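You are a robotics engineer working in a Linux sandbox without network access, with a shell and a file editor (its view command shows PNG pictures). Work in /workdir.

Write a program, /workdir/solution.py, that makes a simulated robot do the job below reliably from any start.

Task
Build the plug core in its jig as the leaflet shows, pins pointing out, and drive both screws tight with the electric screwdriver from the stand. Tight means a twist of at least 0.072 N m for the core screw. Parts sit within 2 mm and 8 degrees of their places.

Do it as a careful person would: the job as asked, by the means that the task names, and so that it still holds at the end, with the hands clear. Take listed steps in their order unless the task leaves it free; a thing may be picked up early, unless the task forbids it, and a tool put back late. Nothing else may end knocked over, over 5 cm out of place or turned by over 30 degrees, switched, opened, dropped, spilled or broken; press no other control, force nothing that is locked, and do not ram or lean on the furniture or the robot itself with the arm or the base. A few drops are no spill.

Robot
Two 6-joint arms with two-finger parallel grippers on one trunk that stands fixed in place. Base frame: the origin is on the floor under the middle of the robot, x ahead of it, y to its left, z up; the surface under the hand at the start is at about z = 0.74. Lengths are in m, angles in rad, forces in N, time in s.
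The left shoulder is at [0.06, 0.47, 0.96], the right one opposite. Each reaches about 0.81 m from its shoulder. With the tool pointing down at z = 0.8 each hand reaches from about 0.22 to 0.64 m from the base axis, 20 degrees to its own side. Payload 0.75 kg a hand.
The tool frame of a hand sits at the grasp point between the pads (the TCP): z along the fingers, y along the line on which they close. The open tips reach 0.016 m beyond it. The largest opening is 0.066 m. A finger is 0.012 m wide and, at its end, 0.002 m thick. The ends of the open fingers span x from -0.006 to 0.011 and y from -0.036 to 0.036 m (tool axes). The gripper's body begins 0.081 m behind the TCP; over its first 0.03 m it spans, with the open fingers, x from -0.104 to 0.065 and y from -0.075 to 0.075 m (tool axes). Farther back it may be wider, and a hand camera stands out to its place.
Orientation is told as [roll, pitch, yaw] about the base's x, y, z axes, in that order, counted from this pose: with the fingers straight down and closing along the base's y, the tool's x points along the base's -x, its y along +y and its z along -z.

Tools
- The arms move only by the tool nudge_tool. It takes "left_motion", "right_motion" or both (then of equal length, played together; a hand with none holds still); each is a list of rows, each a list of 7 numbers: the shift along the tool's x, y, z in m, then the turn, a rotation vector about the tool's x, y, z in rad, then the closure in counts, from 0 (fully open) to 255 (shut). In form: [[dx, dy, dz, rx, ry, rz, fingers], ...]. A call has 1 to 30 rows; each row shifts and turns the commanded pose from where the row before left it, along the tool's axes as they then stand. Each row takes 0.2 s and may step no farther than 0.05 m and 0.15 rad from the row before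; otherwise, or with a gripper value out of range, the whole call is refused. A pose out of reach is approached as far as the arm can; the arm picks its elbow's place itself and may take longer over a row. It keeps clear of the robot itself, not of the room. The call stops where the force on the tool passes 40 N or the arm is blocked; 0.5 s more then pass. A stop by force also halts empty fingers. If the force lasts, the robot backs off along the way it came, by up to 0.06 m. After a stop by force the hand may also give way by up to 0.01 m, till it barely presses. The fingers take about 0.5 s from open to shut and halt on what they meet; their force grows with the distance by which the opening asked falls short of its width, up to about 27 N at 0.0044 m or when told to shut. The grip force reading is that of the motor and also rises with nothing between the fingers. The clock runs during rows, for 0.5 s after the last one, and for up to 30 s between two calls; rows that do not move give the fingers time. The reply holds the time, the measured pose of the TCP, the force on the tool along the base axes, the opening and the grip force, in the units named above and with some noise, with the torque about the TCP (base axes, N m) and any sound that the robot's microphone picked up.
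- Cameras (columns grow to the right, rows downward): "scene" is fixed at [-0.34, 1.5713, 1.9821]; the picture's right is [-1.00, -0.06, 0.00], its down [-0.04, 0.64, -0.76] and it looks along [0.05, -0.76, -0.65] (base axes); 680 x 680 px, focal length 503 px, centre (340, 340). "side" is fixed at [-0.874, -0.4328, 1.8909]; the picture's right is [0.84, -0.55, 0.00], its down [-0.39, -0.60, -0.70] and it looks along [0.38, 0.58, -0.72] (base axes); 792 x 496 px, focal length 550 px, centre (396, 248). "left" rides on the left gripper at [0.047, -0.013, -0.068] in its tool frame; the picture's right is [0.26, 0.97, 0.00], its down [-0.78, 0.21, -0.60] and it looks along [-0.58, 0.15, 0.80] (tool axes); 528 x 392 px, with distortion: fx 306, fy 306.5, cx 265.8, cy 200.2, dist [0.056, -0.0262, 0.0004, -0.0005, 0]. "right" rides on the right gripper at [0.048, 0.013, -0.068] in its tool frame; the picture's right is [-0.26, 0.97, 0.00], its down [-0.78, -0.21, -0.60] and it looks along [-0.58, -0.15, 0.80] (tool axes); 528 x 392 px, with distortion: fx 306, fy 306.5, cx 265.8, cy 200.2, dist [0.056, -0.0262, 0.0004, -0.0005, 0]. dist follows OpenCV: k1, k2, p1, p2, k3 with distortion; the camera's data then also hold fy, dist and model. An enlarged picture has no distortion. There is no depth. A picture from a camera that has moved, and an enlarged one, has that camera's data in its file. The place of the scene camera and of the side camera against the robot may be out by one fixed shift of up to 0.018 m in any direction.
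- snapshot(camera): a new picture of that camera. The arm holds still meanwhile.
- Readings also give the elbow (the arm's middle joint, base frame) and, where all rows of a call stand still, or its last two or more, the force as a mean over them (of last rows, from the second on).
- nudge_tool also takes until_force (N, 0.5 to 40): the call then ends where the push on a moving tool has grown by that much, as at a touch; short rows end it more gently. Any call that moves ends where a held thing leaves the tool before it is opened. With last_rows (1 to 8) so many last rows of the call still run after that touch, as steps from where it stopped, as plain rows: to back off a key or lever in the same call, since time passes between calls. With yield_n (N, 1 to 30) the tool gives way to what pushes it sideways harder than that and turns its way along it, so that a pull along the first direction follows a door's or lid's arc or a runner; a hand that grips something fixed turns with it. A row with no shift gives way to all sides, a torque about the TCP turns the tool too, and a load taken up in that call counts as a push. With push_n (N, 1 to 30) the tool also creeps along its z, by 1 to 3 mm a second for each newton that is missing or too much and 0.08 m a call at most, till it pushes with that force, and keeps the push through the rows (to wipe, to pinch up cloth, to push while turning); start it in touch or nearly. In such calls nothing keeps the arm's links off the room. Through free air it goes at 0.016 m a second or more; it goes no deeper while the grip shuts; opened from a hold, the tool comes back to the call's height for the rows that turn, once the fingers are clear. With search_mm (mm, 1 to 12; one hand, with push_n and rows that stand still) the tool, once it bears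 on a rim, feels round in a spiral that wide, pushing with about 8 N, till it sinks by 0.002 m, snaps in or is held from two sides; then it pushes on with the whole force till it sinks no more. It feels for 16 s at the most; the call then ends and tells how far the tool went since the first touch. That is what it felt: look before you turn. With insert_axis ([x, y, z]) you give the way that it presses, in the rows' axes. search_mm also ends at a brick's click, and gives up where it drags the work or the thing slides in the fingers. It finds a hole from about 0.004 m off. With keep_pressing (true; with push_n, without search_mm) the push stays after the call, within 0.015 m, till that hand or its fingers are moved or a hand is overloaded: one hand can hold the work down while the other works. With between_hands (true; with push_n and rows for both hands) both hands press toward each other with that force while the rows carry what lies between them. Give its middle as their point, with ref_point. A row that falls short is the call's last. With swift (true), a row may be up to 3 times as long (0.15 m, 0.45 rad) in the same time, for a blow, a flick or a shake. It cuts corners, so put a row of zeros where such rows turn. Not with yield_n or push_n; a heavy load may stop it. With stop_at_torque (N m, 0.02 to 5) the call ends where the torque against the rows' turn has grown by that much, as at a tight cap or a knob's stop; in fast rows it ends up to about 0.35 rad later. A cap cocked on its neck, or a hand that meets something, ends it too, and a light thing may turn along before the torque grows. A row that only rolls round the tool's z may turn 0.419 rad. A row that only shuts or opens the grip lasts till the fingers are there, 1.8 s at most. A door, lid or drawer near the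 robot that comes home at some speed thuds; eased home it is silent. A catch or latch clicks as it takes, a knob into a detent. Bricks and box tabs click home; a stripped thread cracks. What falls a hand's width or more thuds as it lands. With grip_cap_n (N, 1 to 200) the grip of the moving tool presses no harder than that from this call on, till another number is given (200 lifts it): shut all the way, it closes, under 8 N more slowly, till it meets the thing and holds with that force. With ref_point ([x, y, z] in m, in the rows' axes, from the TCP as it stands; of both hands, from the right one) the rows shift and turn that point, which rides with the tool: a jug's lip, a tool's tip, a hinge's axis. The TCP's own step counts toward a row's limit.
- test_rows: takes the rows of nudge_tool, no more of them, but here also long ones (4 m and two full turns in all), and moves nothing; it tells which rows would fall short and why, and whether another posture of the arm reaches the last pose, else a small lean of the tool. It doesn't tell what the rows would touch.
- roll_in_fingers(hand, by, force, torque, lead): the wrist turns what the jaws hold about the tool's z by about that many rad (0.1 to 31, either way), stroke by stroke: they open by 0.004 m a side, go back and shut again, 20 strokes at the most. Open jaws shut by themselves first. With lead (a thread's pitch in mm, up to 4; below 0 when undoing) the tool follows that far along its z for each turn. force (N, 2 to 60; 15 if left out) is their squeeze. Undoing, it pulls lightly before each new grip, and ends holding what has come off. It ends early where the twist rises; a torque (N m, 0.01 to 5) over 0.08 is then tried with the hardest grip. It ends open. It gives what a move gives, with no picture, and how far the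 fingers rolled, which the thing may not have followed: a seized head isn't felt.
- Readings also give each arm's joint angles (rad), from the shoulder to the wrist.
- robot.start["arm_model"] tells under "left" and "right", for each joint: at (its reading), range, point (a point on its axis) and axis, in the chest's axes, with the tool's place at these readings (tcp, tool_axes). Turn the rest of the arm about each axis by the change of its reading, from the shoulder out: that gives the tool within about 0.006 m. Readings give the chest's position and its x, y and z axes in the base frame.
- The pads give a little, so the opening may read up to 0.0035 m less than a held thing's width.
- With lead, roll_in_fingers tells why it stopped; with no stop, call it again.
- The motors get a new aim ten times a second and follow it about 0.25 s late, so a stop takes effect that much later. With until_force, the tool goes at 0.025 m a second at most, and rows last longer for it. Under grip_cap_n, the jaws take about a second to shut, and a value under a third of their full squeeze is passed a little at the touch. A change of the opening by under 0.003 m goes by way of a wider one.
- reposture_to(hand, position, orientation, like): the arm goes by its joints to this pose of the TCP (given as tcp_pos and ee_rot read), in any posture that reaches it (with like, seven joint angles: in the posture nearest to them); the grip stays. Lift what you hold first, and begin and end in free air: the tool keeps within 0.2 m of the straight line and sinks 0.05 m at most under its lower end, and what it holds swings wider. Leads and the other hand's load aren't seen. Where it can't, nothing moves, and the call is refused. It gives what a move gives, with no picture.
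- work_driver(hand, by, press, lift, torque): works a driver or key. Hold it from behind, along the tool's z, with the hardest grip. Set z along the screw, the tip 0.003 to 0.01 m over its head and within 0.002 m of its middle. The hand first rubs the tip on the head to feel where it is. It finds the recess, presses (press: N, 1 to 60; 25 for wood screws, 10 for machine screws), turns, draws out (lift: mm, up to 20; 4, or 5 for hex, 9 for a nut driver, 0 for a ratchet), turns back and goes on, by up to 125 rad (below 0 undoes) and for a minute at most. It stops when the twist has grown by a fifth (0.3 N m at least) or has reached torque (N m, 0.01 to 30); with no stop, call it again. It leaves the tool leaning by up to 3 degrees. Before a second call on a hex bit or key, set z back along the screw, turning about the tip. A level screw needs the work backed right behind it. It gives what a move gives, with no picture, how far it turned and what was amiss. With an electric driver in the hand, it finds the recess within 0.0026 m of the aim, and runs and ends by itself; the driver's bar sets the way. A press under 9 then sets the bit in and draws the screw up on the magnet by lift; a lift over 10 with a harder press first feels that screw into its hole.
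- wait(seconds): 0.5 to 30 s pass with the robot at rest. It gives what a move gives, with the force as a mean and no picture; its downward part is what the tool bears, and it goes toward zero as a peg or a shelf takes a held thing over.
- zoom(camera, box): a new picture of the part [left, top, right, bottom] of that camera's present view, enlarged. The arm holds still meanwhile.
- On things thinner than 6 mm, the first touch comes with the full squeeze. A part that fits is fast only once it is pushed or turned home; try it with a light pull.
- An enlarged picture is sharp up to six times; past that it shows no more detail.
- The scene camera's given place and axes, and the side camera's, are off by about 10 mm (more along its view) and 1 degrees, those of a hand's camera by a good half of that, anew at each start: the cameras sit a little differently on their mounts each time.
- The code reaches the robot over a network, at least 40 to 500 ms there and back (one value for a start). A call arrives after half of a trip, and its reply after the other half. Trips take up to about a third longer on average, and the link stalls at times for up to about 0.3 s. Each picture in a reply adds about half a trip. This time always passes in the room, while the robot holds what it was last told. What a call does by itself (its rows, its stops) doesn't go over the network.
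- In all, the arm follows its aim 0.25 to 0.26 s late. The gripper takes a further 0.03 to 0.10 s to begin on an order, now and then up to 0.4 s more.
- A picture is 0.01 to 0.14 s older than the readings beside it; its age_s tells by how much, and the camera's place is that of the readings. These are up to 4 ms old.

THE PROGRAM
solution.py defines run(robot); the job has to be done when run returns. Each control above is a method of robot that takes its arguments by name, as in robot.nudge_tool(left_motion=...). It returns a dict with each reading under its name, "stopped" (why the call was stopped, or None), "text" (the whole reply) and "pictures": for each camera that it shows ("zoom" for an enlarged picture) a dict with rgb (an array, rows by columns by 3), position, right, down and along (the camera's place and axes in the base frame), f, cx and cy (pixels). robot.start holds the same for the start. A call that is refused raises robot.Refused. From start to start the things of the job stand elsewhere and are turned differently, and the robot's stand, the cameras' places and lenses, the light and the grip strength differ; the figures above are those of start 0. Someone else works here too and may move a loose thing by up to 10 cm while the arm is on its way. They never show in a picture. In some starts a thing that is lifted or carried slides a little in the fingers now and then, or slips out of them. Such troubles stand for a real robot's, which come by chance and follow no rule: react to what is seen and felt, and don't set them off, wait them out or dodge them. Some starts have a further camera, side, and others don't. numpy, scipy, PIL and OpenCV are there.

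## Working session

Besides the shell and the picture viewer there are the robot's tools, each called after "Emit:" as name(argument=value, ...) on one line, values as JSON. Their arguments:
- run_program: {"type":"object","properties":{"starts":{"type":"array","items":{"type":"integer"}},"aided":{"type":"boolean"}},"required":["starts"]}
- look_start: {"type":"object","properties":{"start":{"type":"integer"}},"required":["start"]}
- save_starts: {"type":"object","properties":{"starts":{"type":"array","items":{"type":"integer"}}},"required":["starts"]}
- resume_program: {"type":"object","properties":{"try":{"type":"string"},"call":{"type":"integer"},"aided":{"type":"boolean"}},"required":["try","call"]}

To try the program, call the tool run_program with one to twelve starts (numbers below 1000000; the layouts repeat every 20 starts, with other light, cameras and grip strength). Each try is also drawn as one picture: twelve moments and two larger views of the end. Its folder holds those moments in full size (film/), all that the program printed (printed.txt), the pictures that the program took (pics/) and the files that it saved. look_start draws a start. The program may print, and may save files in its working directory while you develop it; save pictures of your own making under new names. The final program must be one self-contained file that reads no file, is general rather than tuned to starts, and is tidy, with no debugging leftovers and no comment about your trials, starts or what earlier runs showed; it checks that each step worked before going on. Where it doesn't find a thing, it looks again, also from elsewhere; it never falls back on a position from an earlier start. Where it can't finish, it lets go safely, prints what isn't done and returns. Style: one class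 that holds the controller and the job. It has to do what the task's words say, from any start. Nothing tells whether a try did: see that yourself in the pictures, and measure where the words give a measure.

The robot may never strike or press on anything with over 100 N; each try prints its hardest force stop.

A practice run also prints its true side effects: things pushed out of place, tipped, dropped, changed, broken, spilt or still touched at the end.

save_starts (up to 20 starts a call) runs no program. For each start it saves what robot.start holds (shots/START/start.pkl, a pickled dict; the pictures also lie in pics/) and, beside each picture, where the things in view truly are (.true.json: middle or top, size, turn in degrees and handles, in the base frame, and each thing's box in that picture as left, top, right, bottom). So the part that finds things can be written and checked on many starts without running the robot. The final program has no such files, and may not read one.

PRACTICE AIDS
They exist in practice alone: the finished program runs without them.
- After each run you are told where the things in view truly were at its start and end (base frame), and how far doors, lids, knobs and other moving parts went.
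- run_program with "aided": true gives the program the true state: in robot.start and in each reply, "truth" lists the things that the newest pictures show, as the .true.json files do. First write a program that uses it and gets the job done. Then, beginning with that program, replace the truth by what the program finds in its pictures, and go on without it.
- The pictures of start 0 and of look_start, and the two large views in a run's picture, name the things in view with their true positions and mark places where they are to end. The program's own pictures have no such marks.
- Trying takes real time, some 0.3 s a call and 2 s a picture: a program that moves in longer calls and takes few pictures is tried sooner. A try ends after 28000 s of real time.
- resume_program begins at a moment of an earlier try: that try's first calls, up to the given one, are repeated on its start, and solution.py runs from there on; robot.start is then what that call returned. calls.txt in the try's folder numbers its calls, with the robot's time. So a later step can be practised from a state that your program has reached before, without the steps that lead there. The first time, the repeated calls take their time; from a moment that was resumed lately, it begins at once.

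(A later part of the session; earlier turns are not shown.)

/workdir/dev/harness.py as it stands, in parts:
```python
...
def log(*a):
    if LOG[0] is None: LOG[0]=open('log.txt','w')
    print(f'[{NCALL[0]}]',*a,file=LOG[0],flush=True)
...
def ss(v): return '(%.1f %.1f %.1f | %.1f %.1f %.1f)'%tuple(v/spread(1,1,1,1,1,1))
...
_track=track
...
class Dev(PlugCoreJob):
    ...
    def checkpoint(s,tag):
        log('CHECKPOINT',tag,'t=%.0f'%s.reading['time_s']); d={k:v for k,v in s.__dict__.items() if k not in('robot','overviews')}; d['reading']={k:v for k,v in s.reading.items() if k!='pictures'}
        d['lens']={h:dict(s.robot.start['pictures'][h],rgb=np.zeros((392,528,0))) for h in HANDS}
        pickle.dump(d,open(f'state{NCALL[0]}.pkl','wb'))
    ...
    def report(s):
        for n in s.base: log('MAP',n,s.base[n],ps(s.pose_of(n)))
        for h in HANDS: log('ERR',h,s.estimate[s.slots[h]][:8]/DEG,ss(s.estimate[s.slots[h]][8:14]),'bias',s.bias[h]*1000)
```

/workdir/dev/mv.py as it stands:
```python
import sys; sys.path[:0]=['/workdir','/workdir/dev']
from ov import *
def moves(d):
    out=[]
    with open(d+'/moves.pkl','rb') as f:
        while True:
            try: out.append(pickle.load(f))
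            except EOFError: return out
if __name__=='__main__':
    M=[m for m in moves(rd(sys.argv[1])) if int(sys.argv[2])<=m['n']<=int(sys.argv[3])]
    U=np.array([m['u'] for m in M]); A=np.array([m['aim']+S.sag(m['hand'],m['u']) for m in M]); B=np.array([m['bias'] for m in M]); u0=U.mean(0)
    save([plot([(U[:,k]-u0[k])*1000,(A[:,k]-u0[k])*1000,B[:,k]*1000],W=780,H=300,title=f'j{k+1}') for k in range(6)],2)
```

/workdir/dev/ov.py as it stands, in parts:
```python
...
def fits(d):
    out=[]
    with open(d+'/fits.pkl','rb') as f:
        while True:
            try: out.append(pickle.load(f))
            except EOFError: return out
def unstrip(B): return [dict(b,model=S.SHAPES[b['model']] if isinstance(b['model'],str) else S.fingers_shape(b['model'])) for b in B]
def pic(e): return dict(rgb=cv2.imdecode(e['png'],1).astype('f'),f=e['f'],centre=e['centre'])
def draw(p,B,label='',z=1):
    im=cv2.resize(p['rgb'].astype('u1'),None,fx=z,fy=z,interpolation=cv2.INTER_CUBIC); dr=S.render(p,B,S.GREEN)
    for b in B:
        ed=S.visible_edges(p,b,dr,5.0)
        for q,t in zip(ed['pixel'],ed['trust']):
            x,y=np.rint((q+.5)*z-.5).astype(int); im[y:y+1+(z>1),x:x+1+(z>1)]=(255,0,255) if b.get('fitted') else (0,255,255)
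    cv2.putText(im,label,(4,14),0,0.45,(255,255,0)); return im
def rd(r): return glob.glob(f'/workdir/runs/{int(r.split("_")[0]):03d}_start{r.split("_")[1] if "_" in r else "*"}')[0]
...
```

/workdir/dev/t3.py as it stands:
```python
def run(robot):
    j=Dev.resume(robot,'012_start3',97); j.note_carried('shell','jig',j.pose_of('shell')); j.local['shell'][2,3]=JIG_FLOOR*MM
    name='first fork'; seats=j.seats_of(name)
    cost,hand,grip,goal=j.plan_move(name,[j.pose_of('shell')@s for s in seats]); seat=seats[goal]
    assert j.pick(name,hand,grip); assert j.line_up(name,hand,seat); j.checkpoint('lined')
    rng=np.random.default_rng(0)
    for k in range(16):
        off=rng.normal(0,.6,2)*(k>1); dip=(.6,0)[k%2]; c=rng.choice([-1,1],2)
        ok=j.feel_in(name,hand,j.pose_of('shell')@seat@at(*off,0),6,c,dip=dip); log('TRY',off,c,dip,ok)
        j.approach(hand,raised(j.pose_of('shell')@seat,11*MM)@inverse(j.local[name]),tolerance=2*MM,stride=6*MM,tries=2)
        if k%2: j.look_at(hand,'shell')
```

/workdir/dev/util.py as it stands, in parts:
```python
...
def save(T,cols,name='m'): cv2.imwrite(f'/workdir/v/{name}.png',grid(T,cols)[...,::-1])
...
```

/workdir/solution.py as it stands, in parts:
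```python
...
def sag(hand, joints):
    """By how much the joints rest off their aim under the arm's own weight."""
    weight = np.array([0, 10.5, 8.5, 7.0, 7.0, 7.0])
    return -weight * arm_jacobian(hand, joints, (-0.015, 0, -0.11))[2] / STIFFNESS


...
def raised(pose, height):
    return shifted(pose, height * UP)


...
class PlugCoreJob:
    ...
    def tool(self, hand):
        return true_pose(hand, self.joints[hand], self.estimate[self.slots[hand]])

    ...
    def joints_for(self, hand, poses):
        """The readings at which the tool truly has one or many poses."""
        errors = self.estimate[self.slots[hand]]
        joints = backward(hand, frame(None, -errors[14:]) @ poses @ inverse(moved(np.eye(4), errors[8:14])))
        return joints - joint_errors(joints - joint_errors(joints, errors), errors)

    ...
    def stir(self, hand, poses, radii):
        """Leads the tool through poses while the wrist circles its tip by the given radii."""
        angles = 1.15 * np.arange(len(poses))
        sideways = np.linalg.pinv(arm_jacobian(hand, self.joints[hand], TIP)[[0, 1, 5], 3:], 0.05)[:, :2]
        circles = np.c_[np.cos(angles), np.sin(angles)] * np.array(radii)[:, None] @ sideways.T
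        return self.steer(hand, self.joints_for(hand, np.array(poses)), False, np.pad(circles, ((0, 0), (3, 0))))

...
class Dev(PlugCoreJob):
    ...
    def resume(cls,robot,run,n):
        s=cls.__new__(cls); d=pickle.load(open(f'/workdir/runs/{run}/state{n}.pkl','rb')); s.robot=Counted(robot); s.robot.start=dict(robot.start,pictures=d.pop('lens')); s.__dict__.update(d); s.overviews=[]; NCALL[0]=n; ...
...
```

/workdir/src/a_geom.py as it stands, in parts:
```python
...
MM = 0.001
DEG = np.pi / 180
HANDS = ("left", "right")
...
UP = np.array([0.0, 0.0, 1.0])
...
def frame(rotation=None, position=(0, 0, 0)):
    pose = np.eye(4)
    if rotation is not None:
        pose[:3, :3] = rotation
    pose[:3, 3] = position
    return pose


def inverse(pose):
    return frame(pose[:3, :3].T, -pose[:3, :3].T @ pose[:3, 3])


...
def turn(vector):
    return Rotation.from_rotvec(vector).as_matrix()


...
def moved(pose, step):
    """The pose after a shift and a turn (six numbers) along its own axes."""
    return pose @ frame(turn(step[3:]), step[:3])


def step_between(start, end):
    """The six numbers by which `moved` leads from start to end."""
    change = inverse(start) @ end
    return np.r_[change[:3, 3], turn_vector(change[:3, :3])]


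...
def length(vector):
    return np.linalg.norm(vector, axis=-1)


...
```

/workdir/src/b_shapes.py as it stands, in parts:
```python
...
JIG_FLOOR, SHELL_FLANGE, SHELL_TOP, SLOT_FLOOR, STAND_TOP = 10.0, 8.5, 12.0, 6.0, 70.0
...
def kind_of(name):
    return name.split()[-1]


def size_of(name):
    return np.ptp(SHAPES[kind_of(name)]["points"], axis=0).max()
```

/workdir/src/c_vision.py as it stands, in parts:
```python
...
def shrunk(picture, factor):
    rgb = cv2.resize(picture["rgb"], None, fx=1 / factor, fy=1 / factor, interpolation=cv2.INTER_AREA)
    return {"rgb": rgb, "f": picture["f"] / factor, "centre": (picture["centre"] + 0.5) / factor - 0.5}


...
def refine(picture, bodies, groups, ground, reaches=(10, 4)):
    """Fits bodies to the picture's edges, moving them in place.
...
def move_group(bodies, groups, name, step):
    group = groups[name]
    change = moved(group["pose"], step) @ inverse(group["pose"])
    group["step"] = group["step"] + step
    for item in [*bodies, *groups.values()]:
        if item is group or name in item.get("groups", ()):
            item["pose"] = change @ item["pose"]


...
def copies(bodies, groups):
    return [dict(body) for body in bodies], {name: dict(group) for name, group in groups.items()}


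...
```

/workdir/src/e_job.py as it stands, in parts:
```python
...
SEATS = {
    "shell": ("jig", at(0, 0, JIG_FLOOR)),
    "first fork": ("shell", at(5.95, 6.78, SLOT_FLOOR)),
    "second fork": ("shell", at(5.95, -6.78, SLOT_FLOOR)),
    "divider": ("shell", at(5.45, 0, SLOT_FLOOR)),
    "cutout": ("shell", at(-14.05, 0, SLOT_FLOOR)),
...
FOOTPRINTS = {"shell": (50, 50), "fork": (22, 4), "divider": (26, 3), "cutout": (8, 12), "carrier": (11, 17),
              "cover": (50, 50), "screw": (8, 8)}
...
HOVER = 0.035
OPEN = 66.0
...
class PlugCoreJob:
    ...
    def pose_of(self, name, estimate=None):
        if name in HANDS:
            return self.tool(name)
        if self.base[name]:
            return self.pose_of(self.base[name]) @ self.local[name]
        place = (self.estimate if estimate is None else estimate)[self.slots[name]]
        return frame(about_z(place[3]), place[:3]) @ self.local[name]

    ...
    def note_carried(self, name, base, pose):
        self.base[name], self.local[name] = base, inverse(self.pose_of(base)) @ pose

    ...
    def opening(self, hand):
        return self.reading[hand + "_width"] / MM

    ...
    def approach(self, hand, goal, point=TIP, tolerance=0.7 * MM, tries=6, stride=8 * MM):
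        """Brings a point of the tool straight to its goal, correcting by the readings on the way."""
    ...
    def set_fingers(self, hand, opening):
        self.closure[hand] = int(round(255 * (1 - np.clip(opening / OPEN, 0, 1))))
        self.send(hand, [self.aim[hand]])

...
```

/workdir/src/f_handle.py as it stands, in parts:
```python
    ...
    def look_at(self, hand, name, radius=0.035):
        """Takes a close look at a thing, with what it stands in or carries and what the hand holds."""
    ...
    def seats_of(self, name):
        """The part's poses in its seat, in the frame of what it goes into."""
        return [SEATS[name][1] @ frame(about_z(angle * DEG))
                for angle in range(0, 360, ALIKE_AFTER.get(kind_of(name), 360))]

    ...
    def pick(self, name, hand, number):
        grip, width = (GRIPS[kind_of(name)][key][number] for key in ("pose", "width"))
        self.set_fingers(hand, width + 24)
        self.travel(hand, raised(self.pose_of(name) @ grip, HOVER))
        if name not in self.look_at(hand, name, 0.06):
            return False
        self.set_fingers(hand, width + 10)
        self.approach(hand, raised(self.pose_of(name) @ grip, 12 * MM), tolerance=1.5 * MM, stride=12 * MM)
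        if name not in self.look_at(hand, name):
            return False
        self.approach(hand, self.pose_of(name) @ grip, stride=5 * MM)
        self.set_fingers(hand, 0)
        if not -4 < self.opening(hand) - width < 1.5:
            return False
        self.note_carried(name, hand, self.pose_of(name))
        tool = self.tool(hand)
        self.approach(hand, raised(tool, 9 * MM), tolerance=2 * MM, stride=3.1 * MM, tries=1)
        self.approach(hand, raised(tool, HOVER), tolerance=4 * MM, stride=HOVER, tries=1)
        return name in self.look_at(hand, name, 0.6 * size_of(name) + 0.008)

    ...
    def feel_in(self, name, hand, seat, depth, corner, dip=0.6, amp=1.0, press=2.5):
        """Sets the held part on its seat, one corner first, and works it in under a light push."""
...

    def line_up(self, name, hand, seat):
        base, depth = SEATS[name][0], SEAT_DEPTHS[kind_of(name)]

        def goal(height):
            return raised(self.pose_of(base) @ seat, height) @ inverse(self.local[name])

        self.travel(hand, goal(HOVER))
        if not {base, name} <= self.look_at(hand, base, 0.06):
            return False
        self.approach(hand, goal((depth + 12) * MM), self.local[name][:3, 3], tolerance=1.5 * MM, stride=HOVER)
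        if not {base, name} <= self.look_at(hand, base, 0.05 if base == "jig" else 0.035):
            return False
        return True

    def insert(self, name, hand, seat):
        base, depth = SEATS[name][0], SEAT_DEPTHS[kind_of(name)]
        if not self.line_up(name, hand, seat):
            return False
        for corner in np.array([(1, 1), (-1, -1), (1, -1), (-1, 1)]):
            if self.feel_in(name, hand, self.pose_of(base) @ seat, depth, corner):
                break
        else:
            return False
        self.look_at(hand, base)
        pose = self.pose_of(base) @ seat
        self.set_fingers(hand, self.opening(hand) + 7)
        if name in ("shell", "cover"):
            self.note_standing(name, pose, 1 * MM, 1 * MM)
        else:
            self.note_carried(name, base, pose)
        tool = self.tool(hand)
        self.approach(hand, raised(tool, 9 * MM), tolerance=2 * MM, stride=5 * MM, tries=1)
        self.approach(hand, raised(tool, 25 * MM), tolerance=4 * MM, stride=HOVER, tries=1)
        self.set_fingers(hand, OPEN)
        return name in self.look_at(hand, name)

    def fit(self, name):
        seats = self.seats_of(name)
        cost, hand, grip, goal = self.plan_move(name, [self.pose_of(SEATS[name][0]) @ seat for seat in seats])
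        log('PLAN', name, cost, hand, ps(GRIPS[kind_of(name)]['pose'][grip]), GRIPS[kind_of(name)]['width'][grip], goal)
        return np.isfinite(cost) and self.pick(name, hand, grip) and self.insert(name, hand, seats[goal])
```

View /workdir/v/m.png

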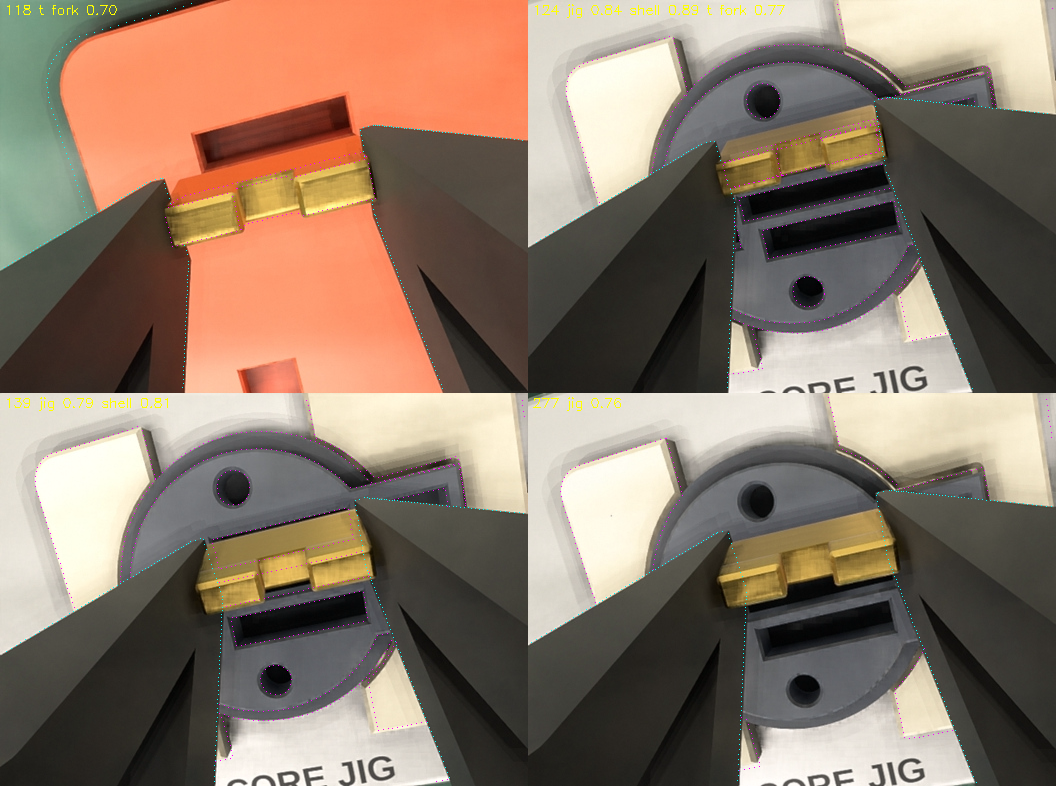

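```bash
cd /workdir && python - <<'E'
import sys; sys.path[:0]=['/workdir','/workdir/dev']
from mv import *
import os; os.chdir('/tmp')
class R: start={}; Refused=Exception
j=S.Dev.resume(R,'013_start3',124); h='right'
T=j.tool(h); P=np.array([S.raised(T,-k*.001) for k in range(6)])
print((j.joints_for(h,P)-j.joints[h])*1000); print((j.joints_for(h,P[0])-j.joints[h])*1000)
j.send=lambda hand,aims,**k: print((aims+S.sag(h,j.joints[h])-j.joints[h])*1000)
j.stir(h,list(P),[.0005]*6)
E
grep -n "def steer" -A22 solution.py; grep -n "def stir" -A8 solution.py
```

```text
[[-0.    0.    0.    0.   -0.   -0.  ]
 [-0.    1.71  0.28 -0.57 -1.81  1.  ]
 [-0.    3.43  0.54 -1.14 -3.61  2.  ]
 [-0.    5.16  0.79 -1.71 -5.41  3.  ]
 [-0.    6.89  1.03 -2.28 -7.2   4.  ]
 [-0.    8.63  1.26 -2.85 -8.99  4.99]]
[-0.  0.  0.  0. -0. -0.]
[[ -5.85 -11.72   2.66   4.96  -0.48  -0.8 ]
 [ -5.85  11.99   4.11   5.31  -5.85   1.39]
 [ -5.85  13.71   5.34   6.95  -6.83   1.66]
 [ -5.85  15.44   6.39   5.98  -6.05   2.29]
 [ -5.85  17.17   7.29   1.93  -6.72   4.8 ]
 [ -5.85  18.91   8.06  -1.74 -10.17   8.19]]
896:    def steer(self, hand, route, free=True, extra=0.0):
897-        """Leads the joints along a route, aiming far enough ahead to overcome their friction.
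898-
899-        In free air, what the joints still lack afterwards is added to later aims.
900-        """
901-        here, lean, aims = self.joints[hand], self.lean[hand], []
902-        for joints in route:
903-            share = np.clip((joints - here) / (0.0006, 0.001, 0.002, 0.002, 0.002, 0.004), -1, 1)
904-            here, lean = joints, share * PLAY + (1 - abs(share)) * lean
905-            aims.append(joints - sag(hand, joints) + self.bias[hand] + lean)
906-        if not self.send(hand, np.array(aims) + extra):
907-            return False
908-        ahead = here + lean - self.joints[hand]
909-        self.lean[hand] = np.clip(ahead, -PLAY, PLAY)
910-        if free:
911-            self.bias[hand] = self.bias[hand] + (ahead - self.lean[hand]) * (0.7, 0.7, 0.6, 0.4, 0.25, 0.4)
912-        return True
913-
914-    def approach(self, hand, goal, point=TIP, tolerance=0.7 * MM, tries=6, stride=8 * MM):
915-        """Brings a point of the tool straight to its goal, correcting by the readings on the way."""
916-        start = self.tool(hand)
917-        way = gap_between(start, goal, point)
918-        count = int(length(way[:3]) / stride) + 1
1256:    def stir(self, hand, poses, radii):
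1257-        """Leads the tool through poses while the wrist circles its tip by the given radii."""
1258-        angles = 1.15 * np.arange(len(poses))
1259-        sideways = np.linalg.pinv(arm_jacobian(hand, self.joints[hand], TIP)[[0, 1, 5], 3:], 0.05)[:, :2]
1260-        circles = np.c_[np.cos(angles), np.sin(angles)] * np.array(radii)[:, None] @ sideways.T
1261-        return self.steer(hand, self.joints_for(hand, np.array(poses)), False, np.pad(circles, ((0, 0), (3, 0))))
1262-
1263-    def feel_in(self, name, hand, seat, depth, corner, dip=0.6, amp=1.0, press=2.5):
1264-        """Sets the held part on its seat, one corner first, and works it in under a light push."""
```

```bash
cd /workdir && python - <<'E'
import sys; sys.path[:0]=['/workdir','/workdir/dev']
from mv import *
import os; os.chdir('/tmp')
for m in moves(rd('13')):
    if 125<=m['n']<=130: print(m['n'],m['u']*1000,(m['aim']+S.sag('right',m['u']))*1000,m['bias']*1000,m['tool'][:3,3]*1000)
class R: start={}; Refused=Exception
j=S.Dev.resume(R,'013_start3',124); h='right'; n='first fork'
j.send=lambda hand,aims,**k: print((aims+S.sag(h,j.joints[hand]))[::3]*1000)
j.feel_in(n,h,j.pose_of('shell')@j.seats_of(n)[0],6,np.array([-1,-1]))
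print(j.local[n], np.linalg.det(j.local[n]),np.linalg.det(j.local['shell']))
E
```

```text
125 [ 1162.98  1075.62   940.63  -489.6    932.05 -1702.92] [ 1168.67  1087.28   950.22  -489.97   933.09 -1694.07] [-1.35 -0.72  6.54  5.54 -0.89  0.59] [364.62  28.23 792.08]
126 [ 1185.21  1089.04   949.58  -569.42   927.79 -1642.76] [ 1187.48  1101.37   958.54  -557.73   928.05 -1639.31] [ 0.43  0.25  6.54  4.25 -0.67  2.7 ] [363.12  29.46 787.5 ]
127 [ 1158.28  1159.9    818.    -447.55  1038.8  -1745.99] [ 1113.53  1210.87   836.5   -423.52  1041.31 -1750.01] [ 0.43  1.01  6.54  6.08 -0.67  2.7 ] [366.29  28.25 776.04]
128 [ 1158.48  1164.3    809.54  -446.3   1047.05 -1747.04] [ 1113.53  1217.17   843.8   -424.96  1039.87 -1746.21] [ 0.43  1.01  6.54  6.08 -0.67  2.7 ] [366.38  28.36 775.86]
129 [ 1152.7   1139.59   852.23  -436.21  1006.1  -1749.01] [ 1149.57  1126.69   859.24  -427.6   1006.8  -1750.86] [ 0.43  1.01  6.54  6.08 -0.67  2.7 ] [365.85  27.14 777.16]
130 [ 1149.24  1114.28   888.84  -429.95   969.03 -1747.87] [ 1144.56  1098.31   895.82  -416.51   969.17 -1756.69] [ 0.43 -1.    6.54  6.12 -0.56  2.06] [365.27  27.35 780.94]
[[ 1168.67  1087.32   950.32  -492.43   933.39 -1694.2 ]]
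[[ 1140.98  1225.19   861.4   -583.58  1047.83 -1640.18]
 [ 1140.98  1230.74   859.82  -585.26  1043.98 -1637.56]
 [ 1140.82  1233.3    856.82  -578.83  1040.44 -1641.7 ]
 [ 1140.59  1234.37   853.1   -562.04  1049.71 -1655.49]
 [ 1140.35  1235.47   849.36  -556.35  1041.8  -1656.09]
 [ 1134.56  1212.74   845.26  -525.58  1049.51 -1681.81]
 [ 1117.5   1209.51   839.15  -448.31  1038.2  -1734.16]
 [ 1111.75  1208.82   836.67  -426.38  1042.35 -1752.89]]
[[ 0.02  0.83  0.34 -0.  ]
 [ 0.93  0.02 -0.04  0.  ]
 [-0.03  0.31 -0.72  0.02]
 [ 0.    0.    0.    1.  ]] 0.6585705908846908 0.9999999999280592
```

```bash
cd /workdir && python - <<'E'
p='src/c_vision.py'; s=open(p).read()
s=s.replace('''    change = moved(group["pose"], step) @ inverse(group["pose"])
''','''    axes, pivot = group["pose"][:3, :3], group["pose"][:3, 3]
    change = frame(turn(axes @ step[3:]), pivot + axes @ step[:3]) @ frame(None, -pivot)
''')
open(p,'w').write(s)
E
./mk t3; python - <<'E'
import sys; sys.path[:0]=['/workdir','/workdir/dev']
from ov import *
T=[]
for r,n in (('13',109),('13',118),('12',122)):
    e={e['n']:e for e in fits(rd(r))}[n]; p=pic(e)
    B,G=S._track(p,unstrip(e['bodies']),e['groups']); print([(b['name'],round(b['match'],2),S.ss(G[b['name']]['step'])) for b in B if b['fitted'] and b['shown']])
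    T+=[draw(p,unstrip(e['bodies']),'',3)[200:850,400:1300],draw(p,B,'',3)[200:850,400:1300]]
save(T[2:],2)
E
```

```text
[('holder', np.float64(0.99), '(0.5 0.4 0.1 | -0.1 -0.0 0.1)'), ('first fork', np.float64(0.94), '(0.1 0.0 -0.0 | -0.0 -0.0 -0.1)'), ('second fork', np.float64(0.81), '(0.3 -0.5 0.0 | 0.0 0.0 0.7)'), ('carrier', np.float64(1.0), '(0.0 -0.1 0.0 | -0.0 0.0 1.1)')]
[('first fork', np.float64(0.7), '(0.2 -2.2 -1.4 | -8.0 -1.3 0.0)')]
[('first fork', np.float64(0.83), '(-0.0 1.5 -0.4 | 4.3 -1.3 0.2)')]
```

View /workdir/v/m.png

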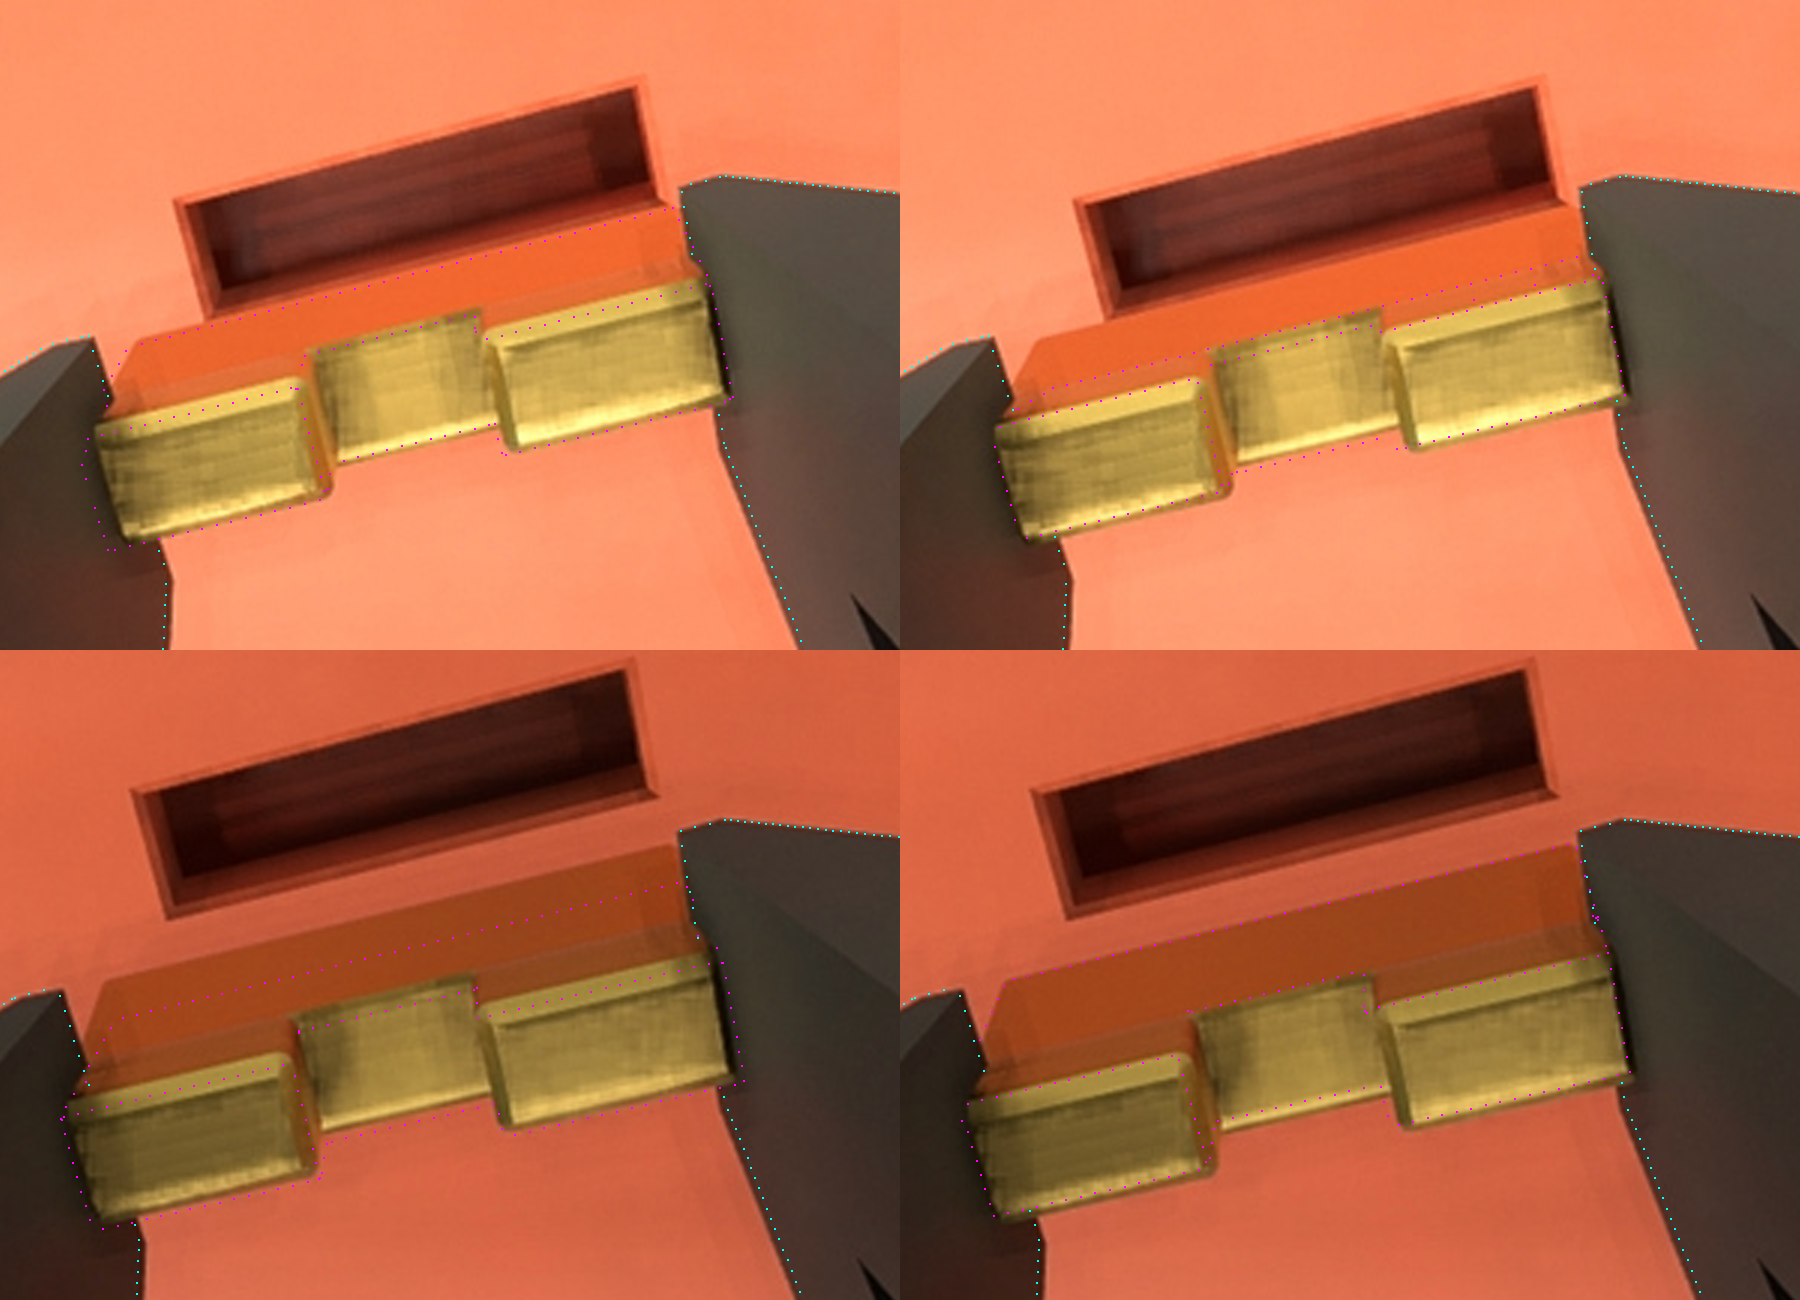

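```bash
cd /workdir && python - <<'E'
p='src/f_handle.py'; s=open(p).read()
s=s.replace('''        return name in self.look_at(hand, name, 0.6 * size_of(name) + 0.008)''','''        return -4 < self.opening(hand) - width < 1.5''')
open(p,'w').write(s)
p='dev/t3.py'; s=open(p).read()
s=s.replace("        j.approach(hand,raised","        assert length(j.reading[hand+'_contact_force'])<15\n        j.approach(hand,raised")
open(p,'w').write(s)
E
./mk t3
```

```text
(no output)
```

Emit:
resume_program(try="012_start3", call=97)

```text
start 3: the program ran to its end; ended at 349 s after 153 calls; force stops 0; side effects: hc contact0 is still touched; picture: runs/014_start3/film.png
truly, at the start (base frame, m): core shell middle [0.394, 0.273, 0.75], turned -95.0 degrees; core cover middle [0.379, 0.154, 0.752], turned -170.0 degrees; thermal cutout middle [0.465, 0.01, 0.748], turned 13.0 degrees; prong carrier middle [0.304, -0.173, 0.752], turned -83.0 degrees; electric cross screwdriver middle [0.439, -0.18, 0.899], turned -90.0 degrees; shell tray middle [0.39, 0.227, 0.747], turned -95.0 degrees; core leaflet middle [0.635, -0.005, 0.873], turned -89.0 degrees; core parts holder middle [0.328, -0.183, 0.745], turned -83.0 degrees
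truly, at the end (base frame, m): core shell middle [0.37, 0.035, 0.758], turned -90.0 degrees; core cover middle [0.379, 0.154, 0.752], turned -170.0 degrees; contact fork middle [0.377, 0.033, 0.778], turned -90.0 degrees; contact fork middle [0.349, -0.181, 0.752], turned -83.0 degrees; thermal cutout middle [0.465, 0.01, 0.748], turned 13.0 degrees; prong carrier middle [0.304, -0.173, 0.752], turned -83.0 degrees; core screw middle [0.309, -0.219, 0.755], turned -83.0 degrees; shell tray middle [0.39, 0.227, 0.747], turned -95.0 degrees; core parts holder middle [0.327, -0.184, 0.745], turned -83.0 degrees; electric cross screwdriver middle [0.439, -0.18, 0.899], turned -90.0 degrees; core leaflet middle [0.635, -0.005, 0.873], turned -89.0 degrees; rocker switch middle [0.275, 0.565, 0.765], turned -90.0 degrees; cord inlet middle [0.275, 0.508, 0.755], turned -90.0 degrees; safety shutter middle [0.34, 0.507, 0.75], turned -90.0 degrees; safety shutter middle [0.34, 0.565, 0.75], turned -90.0 degrees; surge module middle [0.275, 0.623, 0.754], turned -90.0 degrees
```

```bash
cd /workdir; cut -c1-200 runs/014_start3/log.txt | grep -v approach | tail -n +4
```

```text
[121]  travel r [ 1.09  1.12  0.7  -0.2   1.19 -1.97] (-0.5 -0.6 -3.2 | -0.2 0.2 0.0)
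[122]   study r jig 0.80/1175 (-0.6 -0.4 1.1 | -0.2 -0.0 -0.2) shell 0.85/1406 (0.1 -0.2 0.0 | -0.0 -0.0 -0.4) first fork 0.86/335 (-0.6 -0.8 -0.3 | -1.6 0.0 -0.3)
[125]   study r jig 0.79/897 (1.1 0.4 1.5 | 0.2 -0.0 0.9) shell 0.86/2361 (-0.8 0.1 -0.0 | 0.0 -0.0 -0.5) first fork 0.86/428 (-0.1 0.3 -1.0 | 1.1 0.3 0.1)
[125] CHECKPOINT lined t=161
[130]     felt (-0.4 -0.2 3.6 | -0.1 0.4 -0.4) [-0.5, -1.9, -0.7]
[131]     home (-1.4 1.4 3.6 | 0.4 0.5 -0.2) [0.1, 0.5, 0.6]
[131] TRY [ 0. -0.] [-1 -1] 0.6 False
[139]     felt (-0.7 -0.3 1.8 | 0.2 -0.0 0.1) [-2.0, -2.5, 2.0]
[140]     home (-0.6 -0.3 0.0 | 0.2 -0.0 0.1) [-0.6, -0.8, 1.7]
[140] TRY [ 0. -0.] [1 1] 0 True
[144]   study r jig 0.75/905 (0.4 0.3 1.4 | 0.2 -0.0 0.6) shell 0.57/2229 (1.3 -2.4 0.0 | 0.0 0.0 -1.9) first fork 0.80/412 (0.4 0.3 0.1 | 1.0 -1.9 0.8)
[149]     felt (-1.4 0.9 5.2 | 0.0 0.2 0.3) [1.2, 2.1, -0.8]
[149] TRY [0.78 0.57] [1 1] 0.6 False
[157]     felt (-0.4 0.0 5.2 | 0.3 0.2 0.1) [-1.0, -2.8, 2.3]
[157] TRY [-0.76 -0.37] [ 1 -1] 0 False
[160]   study r jig 0.77/955 (0.1 0.2 0.4 | 0.2 -0.3 0.4) shell 0.84/2326 (-1.1 2.9 -0.0 | 0.0 -0.0 1.7) first fork 0.89/428 (-0.0 -0.3 -0.1 | -0.8 0.1 -0.6)
[163]     felt (-0.4 -0.1 0.5 | -0.1 0.1 0.2) [2.0, 1.8, 0.3]
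[164]     home (0.9 -0.5 -1.4 | 0.1 -0.4 0.1) [-1.3, -3.1, 1.2]
[164] TRY [-1.4  -0.13] [1 1] 0.6 True
[172]     felt (-2.2 0.4 3.7 | 0.1 0.3 0.0) [1.8, 4.7, 0.5]
[173]     home (-0.2 -0.3 -0.4 | 0.0 0.2 0.1) [-0.3, -0.1, 0.6]
[173] TRY [-0.44 -0.33] [-1  1] 0 True
[177]   study r jig 0.81/852 (0.1 0.2 0.3 | 0.1 -0.0 0.3) shell 0.85/2286 (0.3 -0.3 -0.0 | 0.0 0.0 0.2) first fork 0.92/408 (-0.2 0.0 0.2 | -0.1 0.7 -0.3)
[180]     felt (-0.3 -0.6 8.0 | 0.1 0.4 -0.1) [-1.2, -2.6, 0.4]
[180] TRY [0.25 0.63] [-1 -1] 0.6 False
[185]     felt (-2.2 -0.5 2.8 | 0.3 0.1 0.3) [-1.0, -1.7, -0.2]
[186]     home (-2.2 -0.6 1.2 | 0.1 0.4 0.0) [0.4, 0.8, 2.5]
[186] TRY [ 0.82 -0.4 ] [1 1] 0 True
[190]   study r jig 0.77/925 (0.3 0.2 0.0 | 0.0 -0.0 0.2) shell 0.82/2404 (-0.1 -0.1 -0.0 | -0.0 -0.0 -0.6) first fork 0.89/402 (0.0 0.0 0.1 | 0.1 -0.1 -0.0)
[193]     felt (-1.9 1.0 0.9 | -0.0 -0.2 0.5) [1.7, 4.7, -2.1]
[194]     home (-2.2 0.6 -1.1 | 0.1 -0.0 0.5) [2.5, 2.9, -0.6]
[194] TRY [0.54 0.06] [-1  1] 0.6 True
[202]     felt (-1.2 1.7 5.2 | 0.2 0.2 -0.2) [-1.0, -3.2, 0.2]
[202] TRY [-0.55 -0.27] [1 1] 0 False
[206]   study r jig 0.77/955 (0.1 0.2 -0.1 | 0.0 0.0 0.2) shell 0.88/2318 (0.1 0.0 -0.0 | 0.0 0.0 0.6) first fork 0.88/412 (-0.2 -0.0 -0.2 | 0.0 0.7 -0.2)
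[208]     felt (1.3 -0.2 5.2 | -0.3 0.3 -0.1) [-2.3, -3.9, -0.4]
[208] TRY [-0.61 -0.13] [ 1 -1] 0.6 False
[215]     felt (-1.7 -1.2 0.8 | 0.1 0.4 0.0) [1.4, 2.3, -1.2]
[216]     home (-1.6 -0.4 0.5 | 0.1 0.3 0.2) [-0.8, -2.7, 1.5]
[216] TRY [0.32 0.13] [-1 -1] 0 True
[220]   study r jig 0.77/920 (-0.1 0.1 -0.2 | -0.1 -0.0 0.0) shell 0.87/2245 (0.1 -0.1 -0.0 | 0.0 0.0 0.2) first fork 0.91/420 (0.1 -0.1 -0.1 | -0.1 -0.4 -0.2)
[225]     felt (-0.6 -0.4 0.1 | 0.3 -0.1 0.3) [2.8, 5.7, -0.8]
[226]     home (-0.6 -0.4 -0.1 | 0.1 0.1 0.1) [0.0, 0.8, -0.4]
[226] TRY [-0.39 -0.08] [-1  1] 0.6 True
[232]     felt (-2.0 0.6 1.8 | 0.2 0.6 0.3) [2.8, 6.5, -1.0]
[233]     home (-2.0 0.4 1.8 | 0.1 0.2 0.3) [-0.5, 0.8, 1.1]
[233] TRY [ 0.9  -0.76] [-1 -1] 0 True
[237]   study r jig 0.79/922 (0.1 -0.1 0.3 | 0.2 -0.2 0.2) shell 0.83/2302 (-0.4 -0.2 -0.0 | 0.0 -0.0 -0.0) first fork 0.91/411 (0.1 -0.0 0.0 | -0.1 -0.1 -0.1)
[239]     felt (1.0 -1.4 5.4 | 0.2 0.2 -0.3) [-1.8, -3.2, 0.9]
[239] TRY [0.81 0.47] [ 1 -1] 0.6 False
[246]     felt (-0.6 -1.4 3.5 | -0.2 0.2 0.4) [-1.5, -2.8, 0.6]
[247]     home (-1.7 0.2 2.3 | 0.1 0.3 0.3) [-0.4, -0.4, 1.1]
[247] TRY [-0.19  0.87] [1 1] 0 True
[250]   study r jig 0.81/857 (-0.0 0.1 0.3 | -0.1 0.0 0.0) shell 0.87/2256 (0.4 0.2 -0.0 | 0.0 0.0 -0.2) first fork 0.91/417 (0.2 -0.1 -0.1 | 0.1 -0.6 -0.2)
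```

```bash
cd /workdir && python - <<'E'
import sys; sys.path[:0]=['/workdir','/workdir/dev']
from ov import *
T=[]
e={e['n']:e for e in fits(rd('14'))}[144]; p=pic(e)
B,G=S.copies(unstrip(e['bodies']),e['groups'])
sh=lambda:print([(b['name'],round(float(b['match']),2),S.ss(G[b['name']]['step'])) for b in B if b['fitted'] and b['shown']])
T.append(draw(p,B,'',2))
for pp,r in ((S.shrunk(p,2),8),(S.shrunk(p,2),4),(p,5),(p,3)):
    S.refine(pp,B,G,S.GREEN,(r,)); sh()
T.append(draw(p,B,'',2))
save([t[:,100:1056] for t in T],2)
E
```

```text
[('jig', 0.82, '(0.4 0.2 0.8 | 0.1 0.0 0.9)'), ('shell', 0.6, '(0.5 -1.0 -0.0 | 0.0 0.0 2.9)'), ('first fork', 0.94, '(0.2 -0.3 -0.3 | -0.2 -0.3 0.7)')]
[('jig', 0.78, '(0.3 0.3 0.8 | 0.1 0.0 0.6)'), ('shell', 0.63, '(0.7 -1.2 -0.0 | 0.0 0.0 3.2)'), ('first fork', 0.94, '(0.2 -0.4 -0.3 | 0.0 0.0 0.5)')]
[('jig', 0.71, '(0.3 0.3 1.0 | 0.2 0.0 0.6)'), ('shell', 0.51, '(0.7 -1.4 -0.0 | 0.0 0.0 3.2)'), ('first fork', 0.87, '(0.3 -0.1 0.4 | -0.6 -1.3 0.4)')]
[('jig', 0.71, '(0.3 0.3 1.0 | 0.2 0.0 0.6)'), ('shell', 0.51, '(0.7 -1.4 -0.0 | 0.0 0.0 3.3)'), ('first fork', 0.86, '(0.4 -0.1 0.5 | -0.6 -1.7 0.6)')]
```

View /workdir/v/m.png

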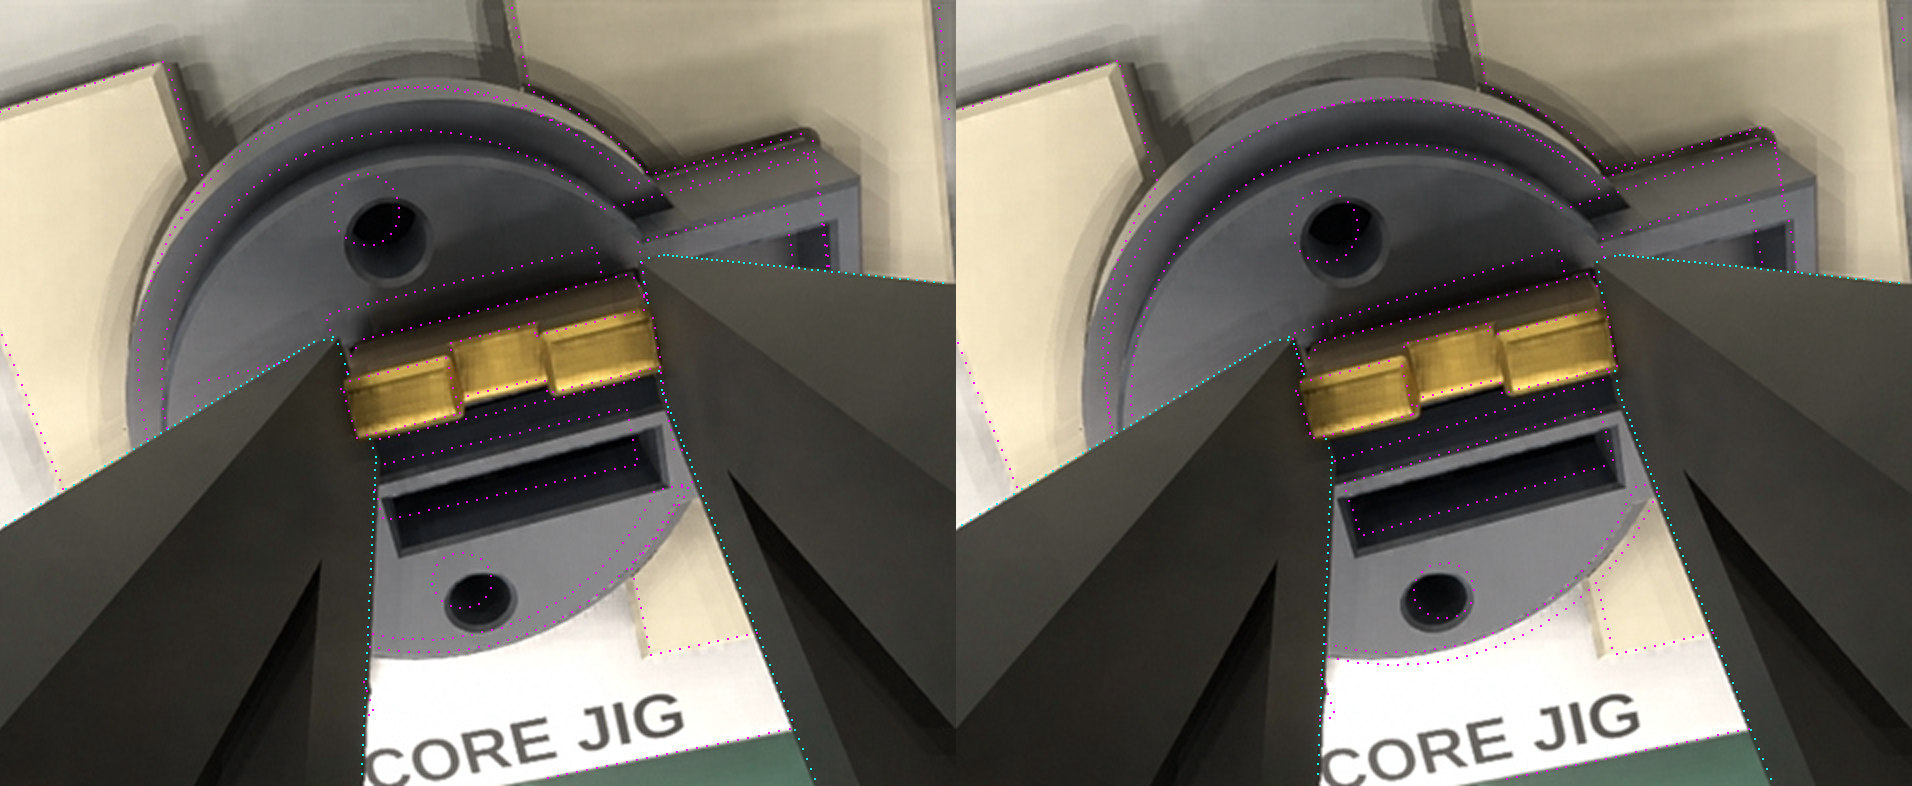

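```bash
cd /workdir && python - <<'E'
p='src/f_handle.py'; s=open(p).read()
a=s.index('    def feel_in('); b=s.index('    def line_up(')
s=s[:a]+'''    def feel_in(self, name, hand, seat, depth, corner):
        """Sets the held part on its seat, one corner first, and works it in under a light push."""
        tilt = np.cross(UP, np.r_[np.minimum(0.6 / np.array(FOOTPRINTS[kind_of(name)]), 5 * DEG) * corner, 0])

        def pose(slide, level, lean):
            return moved(seat, np.r_[slide * corner * MM, level * MM, lean * tilt]) @ inverse(self.local[name])

        def height():
            return (self.pose_of(name)[2, 3] - seat[2, 3]) / MM

        self.approach(hand, pose(-0.7, depth + 2.5, 1), self.local[name][:3, 3], tolerance=1 * MM, tries=4)
        rows = np.arange(20)
        course = [np.interp(rows, (0, 4, 12, 18), marks) for marks in
                  ((-0.7, -0.7, 1.5, 0), (depth + 1, depth - 3.5, depth - 5, depth - 6), (1, 1, 0.8, 0))]
        self.stir(hand, [pose(*row) for row in zip(*course)], np.interp(rows, (3, 6, 16, 19), (0, MM, MM, 0)))
        log('    felt', ss(step_between(seat, self.pose_of(name))), self.reading[hand + '_contact_force'])
        for press in (2.5, 4, 6):
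            before = height()
            self.stir(hand, [pose(0, min(before - 4, max(-press, before - 7)), 0)] * 7, [0.9 * MM] * 6 + [0])
            log('    home', ss(step_between(seat, self.pose_of(name))), self.reading[hand + '_contact_force'])
            if not 1.2 < height() < depth - 1.5:
                break
        return height() < depth - 2

'''+s[b:]
a=s.index('        self.look_at(hand, base)\n        pose ='); b=s.index('    def fit(')
s=s[:a]+'''        self.look_at(hand, base)
        tool = self.tool(hand)
        self.set_fingers(hand, self.opening(hand) + 8)
        self.base[name], self.local[name] = base, seat
        self.approach(hand, raised(tool, 1 * MM), tolerance=1.5 * MM, tries=2)
        self.approach(hand, raised(tool, 9 * MM), tolerance=2 * MM, stride=5 * MM, tries=1)
        self.approach(hand, raised(tool, 25 * MM), tolerance=4 * MM, stride=HOVER, tries=1)
        self.set_fingers(hand, OPEN)
        return name in self.look_at(hand, name)

'''+s[b:]
open(p,'w').write(s)
E
cat > dev/t2.py <<'E'
def run(robot):
    j=Dev.resume(robot,'012_start3',97); j.note_carried('shell','jig',j.pose_of('shell')); j.local['shell'][2,3]=JIG_FLOOR*MM
    for name in list(SEATS)[1:]:
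        ok=j.fit(name); log('FIT',name,ok); j.checkpoint(name)
        if any(h in j.base.values() for h in HANDS): break
    j.report()
E
./mk t2
```

```text
(no output)
```

Emit:
resume_program(try="012_start3", call=97)

```text
start 3: the program ran to its end; ended at 585 s after 325 calls; force stops 0; side effects: none; picture: runs/015_start3/film.png
truly, at the start (base frame, m): core shell middle [0.394, 0.273, 0.75], turned -95.0 degrees; core cover middle [0.379, 0.154, 0.752], turned -170.0 degrees; thermal cutout middle [0.465, 0.01, 0.748], turned 13.0 degrees; prong carrier middle [0.304, -0.173, 0.752], turned -83.0 degrees; electric cross screwdriver middle [0.439, -0.18, 0.899], turned -90.0 degrees; shell tray middle [0.39, 0.227, 0.747], turned -95.0 degrees; core leaflet middle [0.635, -0.005, 0.873], turned -89.0 degrees; core parts holder middle [0.328, -0.183, 0.745], turned -83.0 degrees
truly, at the end (base frame, m): core shell middle [0.37, 0.035, 0.758], turned -89.0 degrees; core cover middle [0.37, 0.036, 0.768], turned -89.0 degrees; contact fork middle [0.377, 0.034, 0.764], turned -89.0 degrees; contact fork middle [0.363, 0.033, 0.764], turned -88.0 degrees; thermal cutout middle [0.37, 0.054, 0.764], turned -90.0 degrees; prong carrier middle [0.37, 0.004, 0.764], turned -90.0 degrees; core screw middle [0.386, 0.04, 0.774], turned -11.0 degrees; core screw middle [0.353, 0.04, 0.774], turned 11.0 degrees; shell tray middle [0.39, 0.227, 0.747], turned -95.0 degrees; core parts holder middle [0.328, -0.186, 0.745], turned -84.0 degrees; electric cross screwdriver middle [0.439, -0.18, 0.899], turned -90.0 degrees; core leaflet middle [0.635, -0.005, 0.873], turned -89.0 degrees; rocker switch middle [0.275, 0.565,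 0.765], turned -90.0 degrees; cord inlet middle [0.275, 0.508, 0.755], turned -90.0 degrees; safety shutter middle [0.34, 0.507, 0.75], turned -90.0 degrees; safety shutter middle [0.34, 0.565, 0.75], turned -90.0 degrees
```

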